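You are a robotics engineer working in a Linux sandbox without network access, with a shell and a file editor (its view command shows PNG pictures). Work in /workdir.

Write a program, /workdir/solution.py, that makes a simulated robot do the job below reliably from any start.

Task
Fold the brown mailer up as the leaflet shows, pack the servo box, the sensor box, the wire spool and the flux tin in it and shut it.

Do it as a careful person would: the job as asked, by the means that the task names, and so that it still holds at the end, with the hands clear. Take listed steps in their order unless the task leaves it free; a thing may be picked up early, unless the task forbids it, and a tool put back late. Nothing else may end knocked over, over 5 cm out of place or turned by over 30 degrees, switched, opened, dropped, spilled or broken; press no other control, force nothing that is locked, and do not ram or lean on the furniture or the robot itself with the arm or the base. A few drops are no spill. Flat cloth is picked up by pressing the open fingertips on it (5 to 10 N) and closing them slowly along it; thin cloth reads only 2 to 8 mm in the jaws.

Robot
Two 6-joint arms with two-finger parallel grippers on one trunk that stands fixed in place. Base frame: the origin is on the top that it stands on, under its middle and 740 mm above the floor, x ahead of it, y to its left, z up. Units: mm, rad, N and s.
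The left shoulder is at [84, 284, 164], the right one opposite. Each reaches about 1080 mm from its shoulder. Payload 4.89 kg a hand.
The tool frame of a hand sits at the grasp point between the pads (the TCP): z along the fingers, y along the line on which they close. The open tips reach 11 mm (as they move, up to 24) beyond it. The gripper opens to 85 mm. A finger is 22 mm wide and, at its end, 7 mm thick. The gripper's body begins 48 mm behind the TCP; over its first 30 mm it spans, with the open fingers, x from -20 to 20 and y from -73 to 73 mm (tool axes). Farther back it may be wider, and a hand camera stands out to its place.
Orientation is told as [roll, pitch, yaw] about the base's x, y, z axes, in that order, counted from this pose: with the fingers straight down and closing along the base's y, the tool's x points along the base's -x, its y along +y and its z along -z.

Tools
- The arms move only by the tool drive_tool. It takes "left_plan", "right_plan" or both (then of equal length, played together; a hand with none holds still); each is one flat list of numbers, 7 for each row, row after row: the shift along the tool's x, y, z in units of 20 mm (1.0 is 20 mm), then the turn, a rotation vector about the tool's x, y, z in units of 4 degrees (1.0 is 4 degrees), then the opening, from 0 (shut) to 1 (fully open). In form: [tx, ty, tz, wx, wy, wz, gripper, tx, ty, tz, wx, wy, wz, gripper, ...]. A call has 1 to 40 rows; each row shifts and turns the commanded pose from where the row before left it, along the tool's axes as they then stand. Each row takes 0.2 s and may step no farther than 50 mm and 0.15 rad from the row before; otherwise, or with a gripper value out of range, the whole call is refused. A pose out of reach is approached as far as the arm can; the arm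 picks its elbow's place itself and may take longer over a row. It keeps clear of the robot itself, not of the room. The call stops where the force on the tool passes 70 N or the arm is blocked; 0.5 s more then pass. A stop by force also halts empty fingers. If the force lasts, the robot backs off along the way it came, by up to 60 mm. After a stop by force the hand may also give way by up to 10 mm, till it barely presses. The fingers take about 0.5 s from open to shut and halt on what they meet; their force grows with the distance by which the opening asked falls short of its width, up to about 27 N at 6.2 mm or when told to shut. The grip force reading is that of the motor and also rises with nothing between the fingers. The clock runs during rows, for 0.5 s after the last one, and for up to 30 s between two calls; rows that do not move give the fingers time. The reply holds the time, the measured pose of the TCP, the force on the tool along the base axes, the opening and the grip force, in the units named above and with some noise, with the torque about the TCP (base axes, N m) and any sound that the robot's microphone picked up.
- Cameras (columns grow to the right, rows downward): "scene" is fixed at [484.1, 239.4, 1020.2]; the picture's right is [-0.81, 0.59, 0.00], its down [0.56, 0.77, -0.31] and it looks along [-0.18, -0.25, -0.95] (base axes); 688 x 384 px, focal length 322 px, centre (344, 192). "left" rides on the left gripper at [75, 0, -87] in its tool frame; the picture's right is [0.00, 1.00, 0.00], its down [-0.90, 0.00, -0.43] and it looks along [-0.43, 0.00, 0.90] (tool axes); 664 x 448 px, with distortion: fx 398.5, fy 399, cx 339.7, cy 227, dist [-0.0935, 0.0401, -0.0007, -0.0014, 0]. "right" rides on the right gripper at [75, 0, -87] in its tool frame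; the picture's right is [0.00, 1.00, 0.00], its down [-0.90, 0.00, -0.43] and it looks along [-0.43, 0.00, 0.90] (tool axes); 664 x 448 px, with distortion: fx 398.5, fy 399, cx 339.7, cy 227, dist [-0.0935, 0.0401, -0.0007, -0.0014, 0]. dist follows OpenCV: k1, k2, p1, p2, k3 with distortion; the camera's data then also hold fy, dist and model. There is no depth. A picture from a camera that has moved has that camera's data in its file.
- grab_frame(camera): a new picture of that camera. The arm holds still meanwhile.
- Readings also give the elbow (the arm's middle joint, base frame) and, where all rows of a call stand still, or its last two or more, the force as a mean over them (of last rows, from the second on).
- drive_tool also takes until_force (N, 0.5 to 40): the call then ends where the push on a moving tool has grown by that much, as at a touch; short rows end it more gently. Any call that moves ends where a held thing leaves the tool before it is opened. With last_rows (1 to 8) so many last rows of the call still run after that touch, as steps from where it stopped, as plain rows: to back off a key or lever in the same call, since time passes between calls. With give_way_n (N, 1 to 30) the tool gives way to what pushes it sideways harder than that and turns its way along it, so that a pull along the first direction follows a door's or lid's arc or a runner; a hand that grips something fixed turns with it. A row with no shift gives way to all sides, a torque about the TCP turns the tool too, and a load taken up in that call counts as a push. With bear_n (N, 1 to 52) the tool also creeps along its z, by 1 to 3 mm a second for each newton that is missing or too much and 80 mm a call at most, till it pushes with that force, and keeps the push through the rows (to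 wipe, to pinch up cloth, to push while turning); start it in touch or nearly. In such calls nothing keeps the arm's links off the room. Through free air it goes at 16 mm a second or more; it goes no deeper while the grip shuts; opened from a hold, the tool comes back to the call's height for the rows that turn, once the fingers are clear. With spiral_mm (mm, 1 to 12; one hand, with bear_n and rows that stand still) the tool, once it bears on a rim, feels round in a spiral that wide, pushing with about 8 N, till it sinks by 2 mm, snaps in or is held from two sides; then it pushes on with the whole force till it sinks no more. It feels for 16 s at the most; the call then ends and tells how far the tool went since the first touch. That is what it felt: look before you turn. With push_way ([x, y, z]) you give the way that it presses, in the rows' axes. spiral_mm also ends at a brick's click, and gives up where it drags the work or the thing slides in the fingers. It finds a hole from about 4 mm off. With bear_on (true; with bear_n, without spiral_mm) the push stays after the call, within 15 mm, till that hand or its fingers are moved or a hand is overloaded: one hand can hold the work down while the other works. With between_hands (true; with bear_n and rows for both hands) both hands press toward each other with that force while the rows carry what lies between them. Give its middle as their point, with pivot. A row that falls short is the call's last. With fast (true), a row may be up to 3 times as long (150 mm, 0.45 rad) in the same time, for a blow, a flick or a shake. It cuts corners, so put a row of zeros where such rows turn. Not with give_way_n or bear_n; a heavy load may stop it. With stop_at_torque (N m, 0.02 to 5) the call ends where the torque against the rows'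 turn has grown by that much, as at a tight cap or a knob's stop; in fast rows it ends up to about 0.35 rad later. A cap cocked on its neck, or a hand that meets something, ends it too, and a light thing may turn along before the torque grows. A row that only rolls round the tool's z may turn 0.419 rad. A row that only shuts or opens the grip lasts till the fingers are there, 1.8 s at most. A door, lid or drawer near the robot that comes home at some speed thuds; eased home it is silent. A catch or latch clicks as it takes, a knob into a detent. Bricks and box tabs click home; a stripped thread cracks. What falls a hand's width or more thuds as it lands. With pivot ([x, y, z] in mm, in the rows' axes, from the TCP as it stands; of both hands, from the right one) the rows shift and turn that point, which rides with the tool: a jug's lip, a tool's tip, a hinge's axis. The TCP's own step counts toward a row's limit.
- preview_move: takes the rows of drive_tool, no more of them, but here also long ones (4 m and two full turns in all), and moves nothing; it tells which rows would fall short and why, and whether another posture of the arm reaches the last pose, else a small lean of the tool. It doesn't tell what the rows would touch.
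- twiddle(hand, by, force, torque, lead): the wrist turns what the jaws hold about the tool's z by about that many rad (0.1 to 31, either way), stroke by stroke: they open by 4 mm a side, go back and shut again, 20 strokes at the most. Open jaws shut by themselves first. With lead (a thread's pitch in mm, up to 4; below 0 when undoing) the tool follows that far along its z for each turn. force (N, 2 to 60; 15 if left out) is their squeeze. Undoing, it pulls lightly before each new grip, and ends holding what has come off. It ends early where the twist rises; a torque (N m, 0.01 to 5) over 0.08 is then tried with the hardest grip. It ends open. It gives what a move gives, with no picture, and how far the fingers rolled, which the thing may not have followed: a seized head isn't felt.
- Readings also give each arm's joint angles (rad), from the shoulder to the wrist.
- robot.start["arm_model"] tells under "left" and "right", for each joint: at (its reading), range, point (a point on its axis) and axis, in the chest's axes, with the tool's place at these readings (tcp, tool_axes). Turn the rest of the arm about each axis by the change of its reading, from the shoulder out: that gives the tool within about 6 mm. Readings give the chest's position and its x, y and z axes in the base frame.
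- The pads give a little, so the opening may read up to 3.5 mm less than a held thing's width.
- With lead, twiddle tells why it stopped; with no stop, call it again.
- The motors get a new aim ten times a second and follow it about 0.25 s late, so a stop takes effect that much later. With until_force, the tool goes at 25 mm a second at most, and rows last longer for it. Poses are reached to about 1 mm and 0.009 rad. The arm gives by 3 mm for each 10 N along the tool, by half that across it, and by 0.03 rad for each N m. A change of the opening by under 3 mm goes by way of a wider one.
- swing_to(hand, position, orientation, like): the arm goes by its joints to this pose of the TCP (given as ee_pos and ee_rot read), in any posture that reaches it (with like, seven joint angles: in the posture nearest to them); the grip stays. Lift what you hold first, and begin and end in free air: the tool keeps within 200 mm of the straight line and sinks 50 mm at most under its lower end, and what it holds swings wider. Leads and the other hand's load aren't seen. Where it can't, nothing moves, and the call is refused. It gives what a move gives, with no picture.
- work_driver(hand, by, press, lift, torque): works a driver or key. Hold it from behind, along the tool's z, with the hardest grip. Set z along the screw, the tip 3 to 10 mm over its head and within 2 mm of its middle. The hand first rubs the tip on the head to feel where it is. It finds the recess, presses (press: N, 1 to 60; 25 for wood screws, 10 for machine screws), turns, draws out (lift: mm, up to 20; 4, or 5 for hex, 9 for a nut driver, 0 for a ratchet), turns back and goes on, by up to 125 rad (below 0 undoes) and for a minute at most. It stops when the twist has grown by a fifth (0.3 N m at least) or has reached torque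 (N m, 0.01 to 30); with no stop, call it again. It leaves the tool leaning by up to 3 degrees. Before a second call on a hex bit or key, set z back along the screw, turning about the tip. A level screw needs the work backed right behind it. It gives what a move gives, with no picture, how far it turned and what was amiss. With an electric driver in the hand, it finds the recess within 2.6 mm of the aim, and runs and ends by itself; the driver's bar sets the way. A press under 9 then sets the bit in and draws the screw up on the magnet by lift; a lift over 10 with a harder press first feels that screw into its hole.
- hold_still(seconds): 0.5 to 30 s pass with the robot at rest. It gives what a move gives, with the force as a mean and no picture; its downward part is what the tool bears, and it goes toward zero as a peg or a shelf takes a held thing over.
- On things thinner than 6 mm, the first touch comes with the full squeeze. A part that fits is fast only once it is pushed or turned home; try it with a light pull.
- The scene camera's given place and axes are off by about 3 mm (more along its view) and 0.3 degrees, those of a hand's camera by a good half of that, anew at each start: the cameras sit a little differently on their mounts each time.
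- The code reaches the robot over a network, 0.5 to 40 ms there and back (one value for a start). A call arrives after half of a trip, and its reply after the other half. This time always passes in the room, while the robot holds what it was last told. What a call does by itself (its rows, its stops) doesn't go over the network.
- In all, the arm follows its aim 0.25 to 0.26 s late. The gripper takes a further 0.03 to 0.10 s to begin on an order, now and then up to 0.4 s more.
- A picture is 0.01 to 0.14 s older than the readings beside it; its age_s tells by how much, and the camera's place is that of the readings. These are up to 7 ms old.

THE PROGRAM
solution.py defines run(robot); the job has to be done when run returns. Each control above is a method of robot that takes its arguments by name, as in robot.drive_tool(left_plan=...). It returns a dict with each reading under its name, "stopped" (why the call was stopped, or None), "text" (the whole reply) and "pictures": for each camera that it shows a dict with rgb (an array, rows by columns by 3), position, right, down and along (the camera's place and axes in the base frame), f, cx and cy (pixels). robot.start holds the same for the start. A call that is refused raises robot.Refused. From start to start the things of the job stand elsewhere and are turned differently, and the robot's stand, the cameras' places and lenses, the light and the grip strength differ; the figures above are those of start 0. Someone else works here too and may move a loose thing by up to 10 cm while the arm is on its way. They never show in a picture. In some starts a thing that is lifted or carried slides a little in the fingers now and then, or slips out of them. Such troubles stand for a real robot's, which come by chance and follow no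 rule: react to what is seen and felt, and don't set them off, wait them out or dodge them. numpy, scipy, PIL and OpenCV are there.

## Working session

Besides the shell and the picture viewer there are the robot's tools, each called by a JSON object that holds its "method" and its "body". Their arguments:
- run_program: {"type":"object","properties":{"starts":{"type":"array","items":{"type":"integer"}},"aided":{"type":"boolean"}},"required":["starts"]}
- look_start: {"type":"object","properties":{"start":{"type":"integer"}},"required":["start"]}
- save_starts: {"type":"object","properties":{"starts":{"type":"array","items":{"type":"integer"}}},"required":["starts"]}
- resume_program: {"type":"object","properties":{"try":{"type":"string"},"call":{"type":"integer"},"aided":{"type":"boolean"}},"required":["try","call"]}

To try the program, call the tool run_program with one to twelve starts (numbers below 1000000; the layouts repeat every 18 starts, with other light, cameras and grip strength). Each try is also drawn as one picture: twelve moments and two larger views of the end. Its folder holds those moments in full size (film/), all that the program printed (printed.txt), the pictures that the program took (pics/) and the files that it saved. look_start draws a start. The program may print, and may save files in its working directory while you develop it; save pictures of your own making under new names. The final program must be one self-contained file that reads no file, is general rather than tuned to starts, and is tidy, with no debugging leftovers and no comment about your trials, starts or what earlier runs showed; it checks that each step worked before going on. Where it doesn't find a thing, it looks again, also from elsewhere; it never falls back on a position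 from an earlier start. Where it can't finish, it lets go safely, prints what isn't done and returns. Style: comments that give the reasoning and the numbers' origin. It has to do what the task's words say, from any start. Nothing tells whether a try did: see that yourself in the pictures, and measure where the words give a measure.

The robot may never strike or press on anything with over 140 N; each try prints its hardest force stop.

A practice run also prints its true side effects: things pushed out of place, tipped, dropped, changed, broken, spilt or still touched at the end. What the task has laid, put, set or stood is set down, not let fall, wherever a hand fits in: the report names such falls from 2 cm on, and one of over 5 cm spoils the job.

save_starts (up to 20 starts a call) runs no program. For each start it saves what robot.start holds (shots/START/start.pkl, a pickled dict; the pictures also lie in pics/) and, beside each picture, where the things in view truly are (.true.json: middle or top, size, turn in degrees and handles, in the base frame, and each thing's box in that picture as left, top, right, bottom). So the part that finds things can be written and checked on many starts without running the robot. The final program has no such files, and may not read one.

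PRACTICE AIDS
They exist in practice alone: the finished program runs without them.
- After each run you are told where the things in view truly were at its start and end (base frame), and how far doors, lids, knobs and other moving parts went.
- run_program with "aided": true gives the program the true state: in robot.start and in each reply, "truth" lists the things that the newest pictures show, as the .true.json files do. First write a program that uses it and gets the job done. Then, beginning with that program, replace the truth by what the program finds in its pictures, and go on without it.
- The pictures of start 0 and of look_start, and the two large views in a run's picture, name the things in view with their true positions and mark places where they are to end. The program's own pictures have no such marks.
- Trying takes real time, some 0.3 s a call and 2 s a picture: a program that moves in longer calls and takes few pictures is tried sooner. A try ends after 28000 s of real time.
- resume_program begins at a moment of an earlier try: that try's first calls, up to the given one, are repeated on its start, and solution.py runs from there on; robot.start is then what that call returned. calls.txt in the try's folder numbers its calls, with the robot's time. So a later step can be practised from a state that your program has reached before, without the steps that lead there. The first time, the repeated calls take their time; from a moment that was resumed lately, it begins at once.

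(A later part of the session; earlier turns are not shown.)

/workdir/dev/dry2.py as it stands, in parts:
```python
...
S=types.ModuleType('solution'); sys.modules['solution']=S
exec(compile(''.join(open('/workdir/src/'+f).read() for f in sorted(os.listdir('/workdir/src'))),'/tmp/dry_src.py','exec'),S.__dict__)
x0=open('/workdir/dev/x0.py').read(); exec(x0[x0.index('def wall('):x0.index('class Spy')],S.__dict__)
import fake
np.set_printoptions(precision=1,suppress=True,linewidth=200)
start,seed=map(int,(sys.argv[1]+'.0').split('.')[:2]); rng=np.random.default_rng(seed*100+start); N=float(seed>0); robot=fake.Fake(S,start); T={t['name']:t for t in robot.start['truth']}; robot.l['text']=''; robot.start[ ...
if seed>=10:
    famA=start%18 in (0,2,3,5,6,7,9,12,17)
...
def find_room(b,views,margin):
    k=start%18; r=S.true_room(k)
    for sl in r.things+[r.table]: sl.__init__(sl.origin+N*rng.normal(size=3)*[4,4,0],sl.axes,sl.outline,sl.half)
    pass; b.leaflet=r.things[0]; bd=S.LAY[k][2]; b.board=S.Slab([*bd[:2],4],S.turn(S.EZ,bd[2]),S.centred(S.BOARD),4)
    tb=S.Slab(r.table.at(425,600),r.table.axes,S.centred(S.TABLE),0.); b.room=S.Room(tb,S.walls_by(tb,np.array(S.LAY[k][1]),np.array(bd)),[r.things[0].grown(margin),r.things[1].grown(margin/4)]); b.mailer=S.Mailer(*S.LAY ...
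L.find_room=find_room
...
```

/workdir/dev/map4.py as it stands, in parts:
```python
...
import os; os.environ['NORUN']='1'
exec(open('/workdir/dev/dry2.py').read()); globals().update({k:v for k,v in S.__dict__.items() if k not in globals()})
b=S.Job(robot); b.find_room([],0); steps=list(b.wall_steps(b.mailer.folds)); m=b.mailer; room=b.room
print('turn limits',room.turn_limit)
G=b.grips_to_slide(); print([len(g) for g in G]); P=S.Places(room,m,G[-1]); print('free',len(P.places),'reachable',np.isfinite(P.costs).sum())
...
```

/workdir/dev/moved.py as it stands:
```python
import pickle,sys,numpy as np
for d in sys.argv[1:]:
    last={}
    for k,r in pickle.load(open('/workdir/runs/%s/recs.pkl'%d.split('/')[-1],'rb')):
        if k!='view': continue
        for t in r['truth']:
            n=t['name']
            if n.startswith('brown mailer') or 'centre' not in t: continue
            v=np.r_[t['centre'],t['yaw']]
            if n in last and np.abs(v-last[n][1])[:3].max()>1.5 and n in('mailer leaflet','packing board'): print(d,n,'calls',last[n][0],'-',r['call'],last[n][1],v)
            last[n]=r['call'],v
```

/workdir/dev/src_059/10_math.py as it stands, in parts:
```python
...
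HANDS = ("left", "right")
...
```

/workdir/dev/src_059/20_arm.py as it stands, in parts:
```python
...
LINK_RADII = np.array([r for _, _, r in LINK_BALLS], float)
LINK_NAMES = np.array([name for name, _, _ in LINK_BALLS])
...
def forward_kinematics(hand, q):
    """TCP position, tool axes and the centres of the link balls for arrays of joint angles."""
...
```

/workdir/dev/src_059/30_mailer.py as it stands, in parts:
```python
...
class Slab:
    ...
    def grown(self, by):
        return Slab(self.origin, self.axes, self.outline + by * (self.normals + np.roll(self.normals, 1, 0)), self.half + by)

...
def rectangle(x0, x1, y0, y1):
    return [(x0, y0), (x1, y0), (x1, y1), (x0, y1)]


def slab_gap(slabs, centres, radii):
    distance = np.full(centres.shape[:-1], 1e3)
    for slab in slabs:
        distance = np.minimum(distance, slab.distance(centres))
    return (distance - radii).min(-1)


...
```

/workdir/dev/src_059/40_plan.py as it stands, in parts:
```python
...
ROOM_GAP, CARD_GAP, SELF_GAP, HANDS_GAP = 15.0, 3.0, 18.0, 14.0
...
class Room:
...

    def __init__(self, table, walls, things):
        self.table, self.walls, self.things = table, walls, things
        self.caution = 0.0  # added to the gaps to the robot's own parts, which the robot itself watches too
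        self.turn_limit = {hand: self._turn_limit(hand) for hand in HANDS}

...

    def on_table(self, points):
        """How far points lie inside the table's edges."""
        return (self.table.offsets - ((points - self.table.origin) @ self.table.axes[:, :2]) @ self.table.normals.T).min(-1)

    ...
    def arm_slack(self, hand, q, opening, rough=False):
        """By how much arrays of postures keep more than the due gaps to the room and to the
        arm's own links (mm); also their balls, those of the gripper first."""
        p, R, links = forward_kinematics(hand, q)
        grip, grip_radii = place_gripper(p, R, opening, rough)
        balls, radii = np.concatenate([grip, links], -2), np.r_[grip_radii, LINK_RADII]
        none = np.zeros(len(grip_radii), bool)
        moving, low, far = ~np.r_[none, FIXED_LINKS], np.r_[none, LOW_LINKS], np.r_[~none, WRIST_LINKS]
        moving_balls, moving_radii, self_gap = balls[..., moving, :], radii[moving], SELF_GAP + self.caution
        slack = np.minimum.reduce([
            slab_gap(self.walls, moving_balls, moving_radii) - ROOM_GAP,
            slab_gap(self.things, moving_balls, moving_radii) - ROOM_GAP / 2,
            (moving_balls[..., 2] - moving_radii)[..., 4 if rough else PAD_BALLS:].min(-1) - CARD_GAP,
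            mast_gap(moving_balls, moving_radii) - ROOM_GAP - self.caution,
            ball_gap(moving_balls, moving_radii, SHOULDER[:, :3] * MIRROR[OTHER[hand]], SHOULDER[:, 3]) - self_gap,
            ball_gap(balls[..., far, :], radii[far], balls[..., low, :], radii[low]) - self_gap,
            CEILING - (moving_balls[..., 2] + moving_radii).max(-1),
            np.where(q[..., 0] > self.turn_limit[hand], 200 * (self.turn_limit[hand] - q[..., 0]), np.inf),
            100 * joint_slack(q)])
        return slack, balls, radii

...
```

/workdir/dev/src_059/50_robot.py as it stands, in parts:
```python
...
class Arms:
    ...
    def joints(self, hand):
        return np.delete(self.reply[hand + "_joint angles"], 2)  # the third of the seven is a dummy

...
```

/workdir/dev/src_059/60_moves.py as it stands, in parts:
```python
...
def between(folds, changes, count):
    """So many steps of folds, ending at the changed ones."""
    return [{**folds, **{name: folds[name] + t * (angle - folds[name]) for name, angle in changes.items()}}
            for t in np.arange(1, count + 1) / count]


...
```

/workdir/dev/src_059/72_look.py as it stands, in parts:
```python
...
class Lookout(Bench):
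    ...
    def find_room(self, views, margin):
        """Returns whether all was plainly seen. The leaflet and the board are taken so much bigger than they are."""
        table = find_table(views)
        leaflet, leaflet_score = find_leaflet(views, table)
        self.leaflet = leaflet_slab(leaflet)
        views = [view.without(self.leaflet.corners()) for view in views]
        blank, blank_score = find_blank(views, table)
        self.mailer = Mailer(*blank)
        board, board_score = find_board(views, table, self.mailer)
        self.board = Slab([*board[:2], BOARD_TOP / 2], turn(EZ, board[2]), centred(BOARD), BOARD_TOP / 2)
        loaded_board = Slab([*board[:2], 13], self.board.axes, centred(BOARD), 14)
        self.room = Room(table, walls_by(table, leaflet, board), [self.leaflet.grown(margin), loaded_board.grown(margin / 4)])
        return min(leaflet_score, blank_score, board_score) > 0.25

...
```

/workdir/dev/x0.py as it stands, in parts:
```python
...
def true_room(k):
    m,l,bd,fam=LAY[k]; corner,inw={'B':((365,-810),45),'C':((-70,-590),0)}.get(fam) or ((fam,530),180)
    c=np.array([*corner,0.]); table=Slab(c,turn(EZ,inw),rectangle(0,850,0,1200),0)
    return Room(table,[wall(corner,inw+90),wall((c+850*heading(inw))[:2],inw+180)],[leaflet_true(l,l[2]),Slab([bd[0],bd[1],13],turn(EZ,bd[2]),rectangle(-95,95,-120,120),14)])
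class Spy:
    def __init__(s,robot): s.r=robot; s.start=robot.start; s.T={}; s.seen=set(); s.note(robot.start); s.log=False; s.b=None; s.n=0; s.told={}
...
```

```bash
cd /workdir && cat > /tmp/e.py <<'E'
from dev.sub import *
f='src/40_plan.py'
between(f,"    def __init__(self, table, walls, things):","    def on_table",'''    def __init__(self, table, walls, things, turns):
        self.table, self.walls, self.things = table, walls, things
        self.caution = 0.0  # added to the gaps to the robot's own parts, which the robot itself watches too
        self.turn_range = {hand: self._turn_range(hand, turns[hand]) for hand in HANDS}

    def _turn_range(self, hand, now):
        """How far an arm can turn either way from its present angle till its shoulder meets something. It cannot get beyond."""
        angles, shoulder = np.arange(-3, 3.1, 0.03), LINK_NAMES == "shoulder"
        links = forward_kinematics(hand, np.outer(angles, np.eye(6)[0]))[2]
        blocked = slab_gap(self.things, links[:, shoulder], LINK_RADII[shoulder]) < ROOM_GAP / 2
        now = angles[np.argmin(np.abs(angles - now) + 10 * blocked)]
        return angles[blocked & (angles < now)].max(initial=-np.inf), angles[blocked & (angles > now)].min(initial=np.inf)

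''')
sub(f,"            np.where(q[..., 0] > self.turn_limit[hand], 200 * (self.turn_limit[hand] - q[..., 0]), np.inf),\n","            np.where(overturned > 0, -200 * overturned, np.inf),\n")
sub(f,"        slack = np.minimum.reduce([\n            slab_gap(self.walls","        overturned = np.abs(q[..., 0] - q[..., 0].clip(*self.turn_range[hand]))\n        slack = np.minimum.reduce([\n            slab_gap(self.walls")
sub('src/72_look.py',"loaded_board.grown(margin / 4)])\n","loaded_board.grown(margin / 4)],\n                         {hand: self.arms.joints(hand)[0] for hand in HANDS})\n")
sub('dev/dry2.py',"r.things[1].grown(margin/4)]);","r.things[1].grown(margin/4)],{h:b.arms.joints(h)[0] for h in S.HANDS});")
sub('dev/x0.py',"rectangle(-95,95,-120,120),14)])","rectangle(-95,95,-120,120),14)],dict(left=0,right=0))")
sub('dev/map4.py',"turn_limit","turn_range")
E
PYTHONPATH=. python3 /tmp/e.py; python3 dev/map4.py 112; dev/dry.sh 112.0 130.1 112.2 130.3; cat /tmp/dry_112.0.txt
```

```text
turn limits {'left': (np.float64(0.05999999999998007), np.float64(inf)), 'right': (np.float64(-inf), np.float64(inf))}
[38, 190]
free 281 reachable 267
cols y from +196 to -196 ; rows x from +224 to -224;  reach | front pick alone | front push | tuck pick
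 224 # # # # # # # # # # # # # # #  |  . . . . . . . . . . . . . . . |  . . . . . . . . . . . . . . . |  . . . . . . . . . . . . . . .
 196 # # # # # # # # # # # # # # #  |  . . . . . . . . . . . . . . . |  . . . . . . . . . . . . . . . |  . . . . . . . . . . . . . . .
 168 # # # # # # # # # # # # # # #  |  . . . . . . . . . . . . . . . |  . . . . . . . . . . . . . . . |  . . . . . . . . . . . . . . .
 140 # # # # # # # # # # # # # # #  |  . . . . . . . . . . . . . . . |  . . . . . . . . . . . . . . . |  . . . . . . . . . . . . . . .
 112 # # # # # # # # # # # # # # #  |  . . . . . . . . . . . . . . . |  . . . . . . . . . . . . . . . |  . . . . . . . . . . . . . . .
  84 # # # # # # # # # # # # # # #  |  . . . . . . . . . . . . . . . |  . . . . . . . . . . . . . . . |  . . . . . . . . . . . . . . .
  56 # # # # # # # # # # # # # # #  |  . . . . . . . . . . . . . . . |  . . . . . . . . . . . . . . . |  . . . . . . . . . . . . . . .
  28 # # # # # # # o o o # # # # .  |  . . . . . . . . . . . . . . . |  . . . . . . . . . . . . . . . |  . . . . . . . . . . . . . . .
   0 # # # # # # o @ o o o o # . #  |  . . . . . . 2 . . . . . . . . |  . . . . . . . . . . . . . . . |  . . . . . . . . . . . . . . .
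 -28 # # # # # # o o o o o o o # #  |  . . . . . 1 . . . . . . . . . |  . . . . . 1 . . . . . . . . . |  . . . . . . . . . . . . . . .
 -56 # # # # # o o o o o o o # # #  |  . . . . 0 1 . . . . . . . . . |  . . . . 1 1 . . . . . . . . . |  . . . . . . . . . . . . . . .
 -84 # # # # o o o o o o o # # # #  |  . 0 . . 0 1 . . . . . . . . . |  . . . . 1 1 . . . . . . . . . |  . . . . . . . . . . . . . . .
-112 # # # o o o o o o o # # # # #  |  . . . 1 1 0 . . . . . . . . . |  . . . . 1 1 . . . . . . . . . |  . . . . . . . . . . . . . . .
-140 # # # o o o o o o # # # # # #  |  . . 1 0 1 1 . . . . . . . . . |  . . . . 2 1 . . . . . . . . . |  . . . . . . . . . . . . . . .
-168 # # o . o o o o # # # # # # #  |  . 2 1 0 0 1 . . . . . . . . . |  . . . . . 2 . . . . . . . . . |  . . . . . . . . . . . . . . .
-196 # o o . o o o # # # # # # # #  |  . 2 1 1 1 1 . . . . . . . . . |  . . . . . . . . . . . . . . . |  . . . . . . . . . . . . . . .
-224 o o o o o o # # # # # # # # #  |  2 1 1 1 1 1 1 . . . . . . . . |  2 . . . . . . . . . . . . . . |  . . . . . . . . . . . . . . .
== 112.0: slides 14 troubles 0 trees 2  END t=1132 cpu=35 pics=96
== 130.1: slides 11 troubles 0 trees 5  END t=1056 cpu=32 pics=94
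== 112.2: slides 9 troubles 0 trees 3  END t=994 cpu=25 pics=89
== 130.3: slides 10 troubles 0 trees 3  END t=1038 cpu=25 pics=92
   slide left drag [  75. -239.  -32.] [   5. -169.  -32.] 6 GAP 24/24
   slide left drag [  47. -211.  -32.] [   5. -169.  -32.] 4 GAP 24/24
   slide left drag [  33. -197.  -32.] [   5. -169.  -32.] 3 GAP 24/24
   t=107 cpu=6 -3.7/-0.0 right start the front wall
   t=126 cpu=7 -3.7/-1.1 right fold the front wall
   slide right clamp [  19. -183.  -32.] [ -93. -127.  268.] 6 GAP 26/26
   t=174 cpu=10 -2.4/-1.4 left start the tuck flap
   slide right clamp [ -93. -127.  -92.] [ -65. -183.   73.] 16 GAP 25/107
   t=219 cpu=12 -2.3/-0.0 right raise the back wall
   slide right clamp [ -65. -183.   73.] [-149. -127.   88.] 7 GAP 14/141
   t=272 cpu=16 -0.8/-0.4 right fold the back wall
   slide right clamp [-149. -127.   88.] [-205. -127.  133.] 4 GAP 14/164
   t=338 cpu=19 -3.3/-1.5 right fold the right back ear
   slide right clamp [-205. -127.  133.] [215. -99. 313.] 20 GAP 13/15
   t=411 cpu=21 -1.8/-1.8 right fold the right front ear
   slide left clamp [215. -99. -47.] [ 439. -183.   -2.] 11 GAP 21/22
   t=469 cpu=23 -2.1/-1.5 left fold the left back ear
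   slide right clamp [ 439. -183.   -2.] [ 411. -183.  328.] 3 GAP 15/15
   t=520 cpu=24 -2.2/-1.8 right       trees right  [0. 0.] 5 0.2s
fold the left front ear
      trees right  [0. 0.] 5 0.1s
   t=569 cpu=25 -5.0/-0.5 left raise the left side
   t=607 cpu=26 -7.5/-4.3 left roll the left side in
   slide right clamp [ 411. -183.  -32.] [ 439. -211.  163.] 20 GAP 15/15
   t=691 cpu=27 -0.2/0.0 right raise the right side
   t=733 cpu=28 -4.2/-3.4 right roll the right side in
pack the servo box
   brought out [ 396. -359. -112.] [ 424.1 -416.9  -43.1] Grasp(merit=np.float64(0.14371131836793594), hand='right', grip=(0, 15, np.float64(36.0)), opening=np.float64(56.0))
   t=831 cpu=29
pack the sensor box
   t=857 cpu=29
pack the wire spool
   t=882 cpu=29
pack the flux tin
   t=905 cpu=29
   slide left clamp [ 439. -211.  163.] [ 579. -295.  493.] 6 GAP 9/30
   t=922 cpu=32 -1.6/0.0 left fold the right wing
   slide right clamp [ 579. -295.  133.] [ 551. -127.  133.] 7 GAP 9/34
   t=977 cpu=33 -1.2/0.0 right fold the left wing
   slide right clamp [ 551. -127.  133.] [ 467. -239.  148.] 5 GAP 22/34
   t=1036 cpu=35 -2.1/-2.1 right bend the tuck flap
   t=1074 cpu=35 -4.2/-3.4 right tuck the lid in
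   t=1122 cpu=35 0.0/-0.0 left see that the lid stays down
The mailer is folded, packed and shut.
END t=1132 cpu=35 pics=96
```

```bash
cd /workdir && ls && cat build.sh && wc -l src/*.py && cat dev/drymany.sh dev/drysum.sh dev/dry.sh
```

```text
__pycache__
build.sh
dev
geo.py
lg.sh
pics
runs
shots
solution.py
src
start0
tab.py
tri.py
#!/bin/sh
# build.sh            -> final single file
# build.sh STOP_T OVERRIDE [extra.py] -> with the logging harness
cd /workdir
python3 -c "
import glob
print('\n\n\n'.join(open(f).read().strip('\n') for f in sorted(glob.glob('src/*.py'))))" > solution.py
if [ -n "$1" ]; then (echo "STOP_T,OVERRIDE,RUN=$1,$2,None"; cat dev/h.py; [ -n "$3" ] && cat dev/$3) >> solution.py; fi
python3 -m py_compile solution.py
    85 src/10_math.py
   145 src/20_arm.py
   177 src/30_mailer.py
   192 src/40_plan.py
   117 src/50_robot.py
    98 src/52_view.py
   150 src/54_room.py
   326 src/56_fit.py
   109 src/58_things.py
   642 src/60_moves.py
    97 src/65_places.py
   114 src/70_bench.py
   279 src/72_look.py
   431 src/74_work.py
   299 src/80_job.py
  3261 total
#!/bin/bash
# usage: drymany.sh SEED... ; snapshot of src is used
cd /workdir; rm -rf /tmp/snap; mkdir -p /tmp/snap; cp src/*.py /tmp/snap; cat src/*.py > /tmp/dry_src.py; sed 's#/workdir/src#/tmp/snap#g' dev/dry2.py > /tmp/dry2_snap.py
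for s in "$@"; do for k in 0 1 2 3 112 5 6 7 8 9 10 11 12 31 14 15 16 17; do echo $k.$s; done; done | xargs -P2 -I{} sh -c 'OMP_NUM_THREADS=1 OPENBLAS_NUM_THREADS=1 nice timeout 900 python3 /tmp/dry2_snap.py {} > /tmp/dry_{}.txt 2>&1'
#!/bin/bash
for s in "$@"; do echo seed $s done $(grep -l "is folded" /tmp/dry_*.$s.txt | wc -l); for f in /tmp/dry_*.$s.txt; do n=$(grep -c '^(\|) (\|t (' $f); if [ $n -gt 0 ] || ! grep -q "is folded" $f; then echo "${f:9}: $(grep -o '(th[^)]*)\|(no[^)]*)' $f | sort | uniq -c | tr -s ' ' | tr '\n' ';') $(grep -h 'Not fin\|Error' $f) $(tail -1 $f | cut -c1-40)"; fi; done; done
#!/bin/sh
cd /workdir; cat src/*.py > /tmp/dry_src.py
for k in "$@"; do echo $k; done | xargs -P2 -I{} sh -c 'OMP_NUM_THREADS=1 OPENBLAS_NUM_THREADS=1 timeout 500 python3 dev/dry2.py {} > /tmp/dry_{}.txt 2>&1'
for k in "$@"; do echo "== $k: slides $(grep -c slide /tmp/dry_$k.txt) troubles $(grep -c '^(' /tmp/dry_$k.txt) trees $(grep -c trees /tmp/dry_$k.txt) $(grep -h 'Not fin\|Error' /tmp/dry_$k.txt) $(tail -1 /tmp/dry_$k.txt)"; done
```

```bash
cd /workdir && ./build.sh 4000 0 && cat dev/h.py | head -80 && cat dev/rep.sh
```

```text
# ======== dev harness
import time, pickle, traceback, builtins, os, resource
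np.set_printoptions(precision=1,suppress=True,linewidth=220)
TN={'front':'front wall','back':'back wall','lid':'lid','tuck':'tuck flap'}
for s_,w_ in ((1,'right'),(-1,'left')):
    for a_,b_ in (('front ear','front ear'),('back ear','back ear'),('wing','lid wing'),('outer','outer wall'),('top','wall top'),('inner','inner wall')): TN[a_,s_]=w_+' '+b_
SHORT={k:(k if isinstance(k,str) else ''.join(w[0] for w in k[0].split())+'+-'[k[1]<0]) for k in TN}
class Enough(BaseException): pass
class Spy:
    def __init__(s,robot):
        s.r=robot; s.start=robot.start; s.Refused=robot.Refused; s.T={}; s.seen=set(); s.note(robot.start); s.b=None; s.n=0; s.told={}; s.h='left'; s.t=robot.start['time']; s.f=open('rows.txt','w')
    def note(s,l):
        s.seen=set()
        for t in l.get('truth',[]): s.T[t['name']]=t; s.seen.add(t['name'])
        return l
    def folds(s): return ' '.join('%s=%d'%(SHORT[k],s.T['brown mailer '+n]['now']) for k,n in TN.items() if 'brown mailer '+n in s.T and s.told.get(k,0)!=round(s.T['brown mailer '+n]['now']) and not s.told.update({k:round(s.T['brown mailer '+n]['now'])}))
    def __getattr__(s,name):
        f=getattr(s.r,name)
        def g(**k):
            if s.t>STOP_T: raise Enough()
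            l=s.note(f(**k)); s.n+=1; s.t=l.get('time',s.t)
            if name=='preview_move' and 'fall short' in l['text']: print('    PREVIEW',l['text'][:400].replace('\n',' '))
            if name in('drive_tool','hold_still'):
                h=s.h='left' if 'left_plan' in k else 'right' if 'right_plan' in k else s.h; m=s.b.mailer or Mailer(0,0,0); t=s.T.get('brown mailer',{})
                F=np.array(l.get(h+'_mean force',l[h+'_force']))
                builtins.print(' #%d %s t%.0f'%(s.n,h[0],l['time']),m.from_base(np.array(l[h+'_ee_pos'])),'F',F@m.axes,'w%.1f'%l[h+'_gripper_width'],s.folds(),'H',np.array(l[OTHER[h]+'_force'])@m.axes,m.from_base(np.array(t.get('centre',[0,0,0])))[:2],'%.0f'%wrap(t.get('yaw',0)-m.yaw),t.get('tilt') or '',(l['stopped'] or '')[:110],[x for x in l['text'].split('\n') if 'lick' in x or 'hear' in x or 'thud' in x] or '',file=s.f,flush=True)
            return l
        return g
_run=run
def run(robot):
    global print
    f=open('log.txt','w'); spy=Spy(robot); recs=[]; t0=time.time()
    def print(*a):
        for o in (f,spy.f): builtins.print('[%d t%.0f]'%(spy.n,spy.t),*a,file=o,flush=True)
    def true_mailer(b):
        t=spy.T.get('brown mailer')
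        return t and Mailer(t['centre'][0],t['centre'][1],t['yaw'],{**b.mailer.folds,**{k:spy.T['brown mailer '+n]['now'] for k,n in TN.items() if 'brown mailer '+n in spy.seen}})
    def compare(b,tag,names=()):
        m=true_mailer(b)
        if not m: return print('   ',tag,b.mailer.place,' '.join('%s=%.0f'%(SHORT[k],b.mailer.folds[k]) for k in names))
        e=np.r_[m.from_base(b.mailer.origin)[:2],wrap(b.mailer.yaw-m.yaw)]; d={k:b.mailer.folds[k]-m.folds[k] for k in TN}
        fast=[k for k in held_fast(m.folds) if k in held_fast(b.mailer.folds)]
        bad=length(e[:2])>4 or abs(e[2])>2.5 or any(abs(d[k])>10 for k in TN if k not in fast)
        print('   ',tag,'err',e,' '.join('%s=%.0f(%+.0f)'%(SHORT[k],m.folds[k],d[k]) for k in TN if k in names or abs(d[k])>4 and k not in fast),'BAD' if bad else '')
        if bad and OVERRIDE: b.adopt(state_of(m))
    def wrap_method(cls,name):
        def deco(g):
            old=getattr(cls,name); setattr(cls,name,lambda *a,**k:g(old,*a,**k))
        return deco
    @wrap_method(Lookout,'__init__')
    def _(old,b,r): spy.b=b; b.mailer=None; old(b,r)
    @wrap_method(Lookout,'view')
    def _(old,b,camera,picture=None):
        v=old(b,camera,picture); B=[b.arms.balls(h) for h in HANDS]
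        v.rec=dict(call=0 if picture else spy.n,camera=camera,balls=np.vstack([B[0][0],B[1][0]]).astype('f4'),radii=np.r_[B[0][1],B[1][1]].astype('f4'),mount=b.mounts[camera].copy(),truth=[spy.T[n] for n in spy.seen],leaflet=b.leaflet and b.leaflet.corners(),board=b.board and b.board.corners(4),pose=b.arms.pose(camera) if camera!='scene' else None)
        recs.append(('view',v.rec)); return v
    @wrap_method(Lookout,'judge')
    def _(old,b,views,guesses,limits,spread):
        t=time.process_time(); fit=old(b,views,guesses,limits,spread); m=true_mailer(b)
        recs.append(('judge',dict(views=[v.rec for v in views],guesses=guesses,limits=limits,spread=spread,state=fit.state,truth=m and state_of(m))))
        print('      judge',[v.rec['call'] for v in views],views[-1].camera,'match %.2f stray %.2f'%(fit.match,stray_share(views,fit.state)),'sig',fit.sigma[:3],[round(float(fit.sigma[SLOT[n]]),1) for n in limits],'%.1fs'%(time.process_time()-t)); return fit
    @wrap_method(Lookout,'look')
    def _(old,b,outcomes=({},),limits=None,**k):
        try: old(b,outcomes,limits,**k)
        except Trouble as e:
            print('    LOOK FAILED',e)
            if not OVERRIDE: raise
        compare(b,'look',list(limits or ()))
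    @wrap_method(Lookout,'glance')
    def _(old,b,hand):
        was=b.mailer.place
        prior=state_of(b.mailer)
        try: return old(b,hand)
        finally:
            m=true_mailer(b); recs.append(('glance',dict(view=[r for k,r in recs if k=='view'][-1],prior=prior,truth=m and state_of(m))))
            compare(b,'glance %s moved %s'%(last_match[0],b.mailer.place-was))
    global borne_out
    last_match=['']; old_borne=borne_out
    def borne_out(views,fit,match): last_match[0]='m%.2f s%.2f'%(fit.match,stray_share(views,fit.state)); return old_borne(views,fit,match)
#!/bin/sh
cd /workdir; date; for d in runs/$1_*; do echo == $d; grep "\] (\|FAILED\|CRASH\|END\|Not \|FINAL\|might_be.*True\|PREVIEW\|is folded" $d/log.txt | cut -c1-250; echo BAD $(grep -c BAD $d/log.txt) $(grep -m1 BAD $d/log.txt | cut -c1-150); grep "^\[[0-9]* t[0-9]*\] [a-z]" $d/log.txt | cut -d' ' -f3- | sort | uniq -c | grep -v "^ *1 "; python3 dev/moved.py $d; done
```

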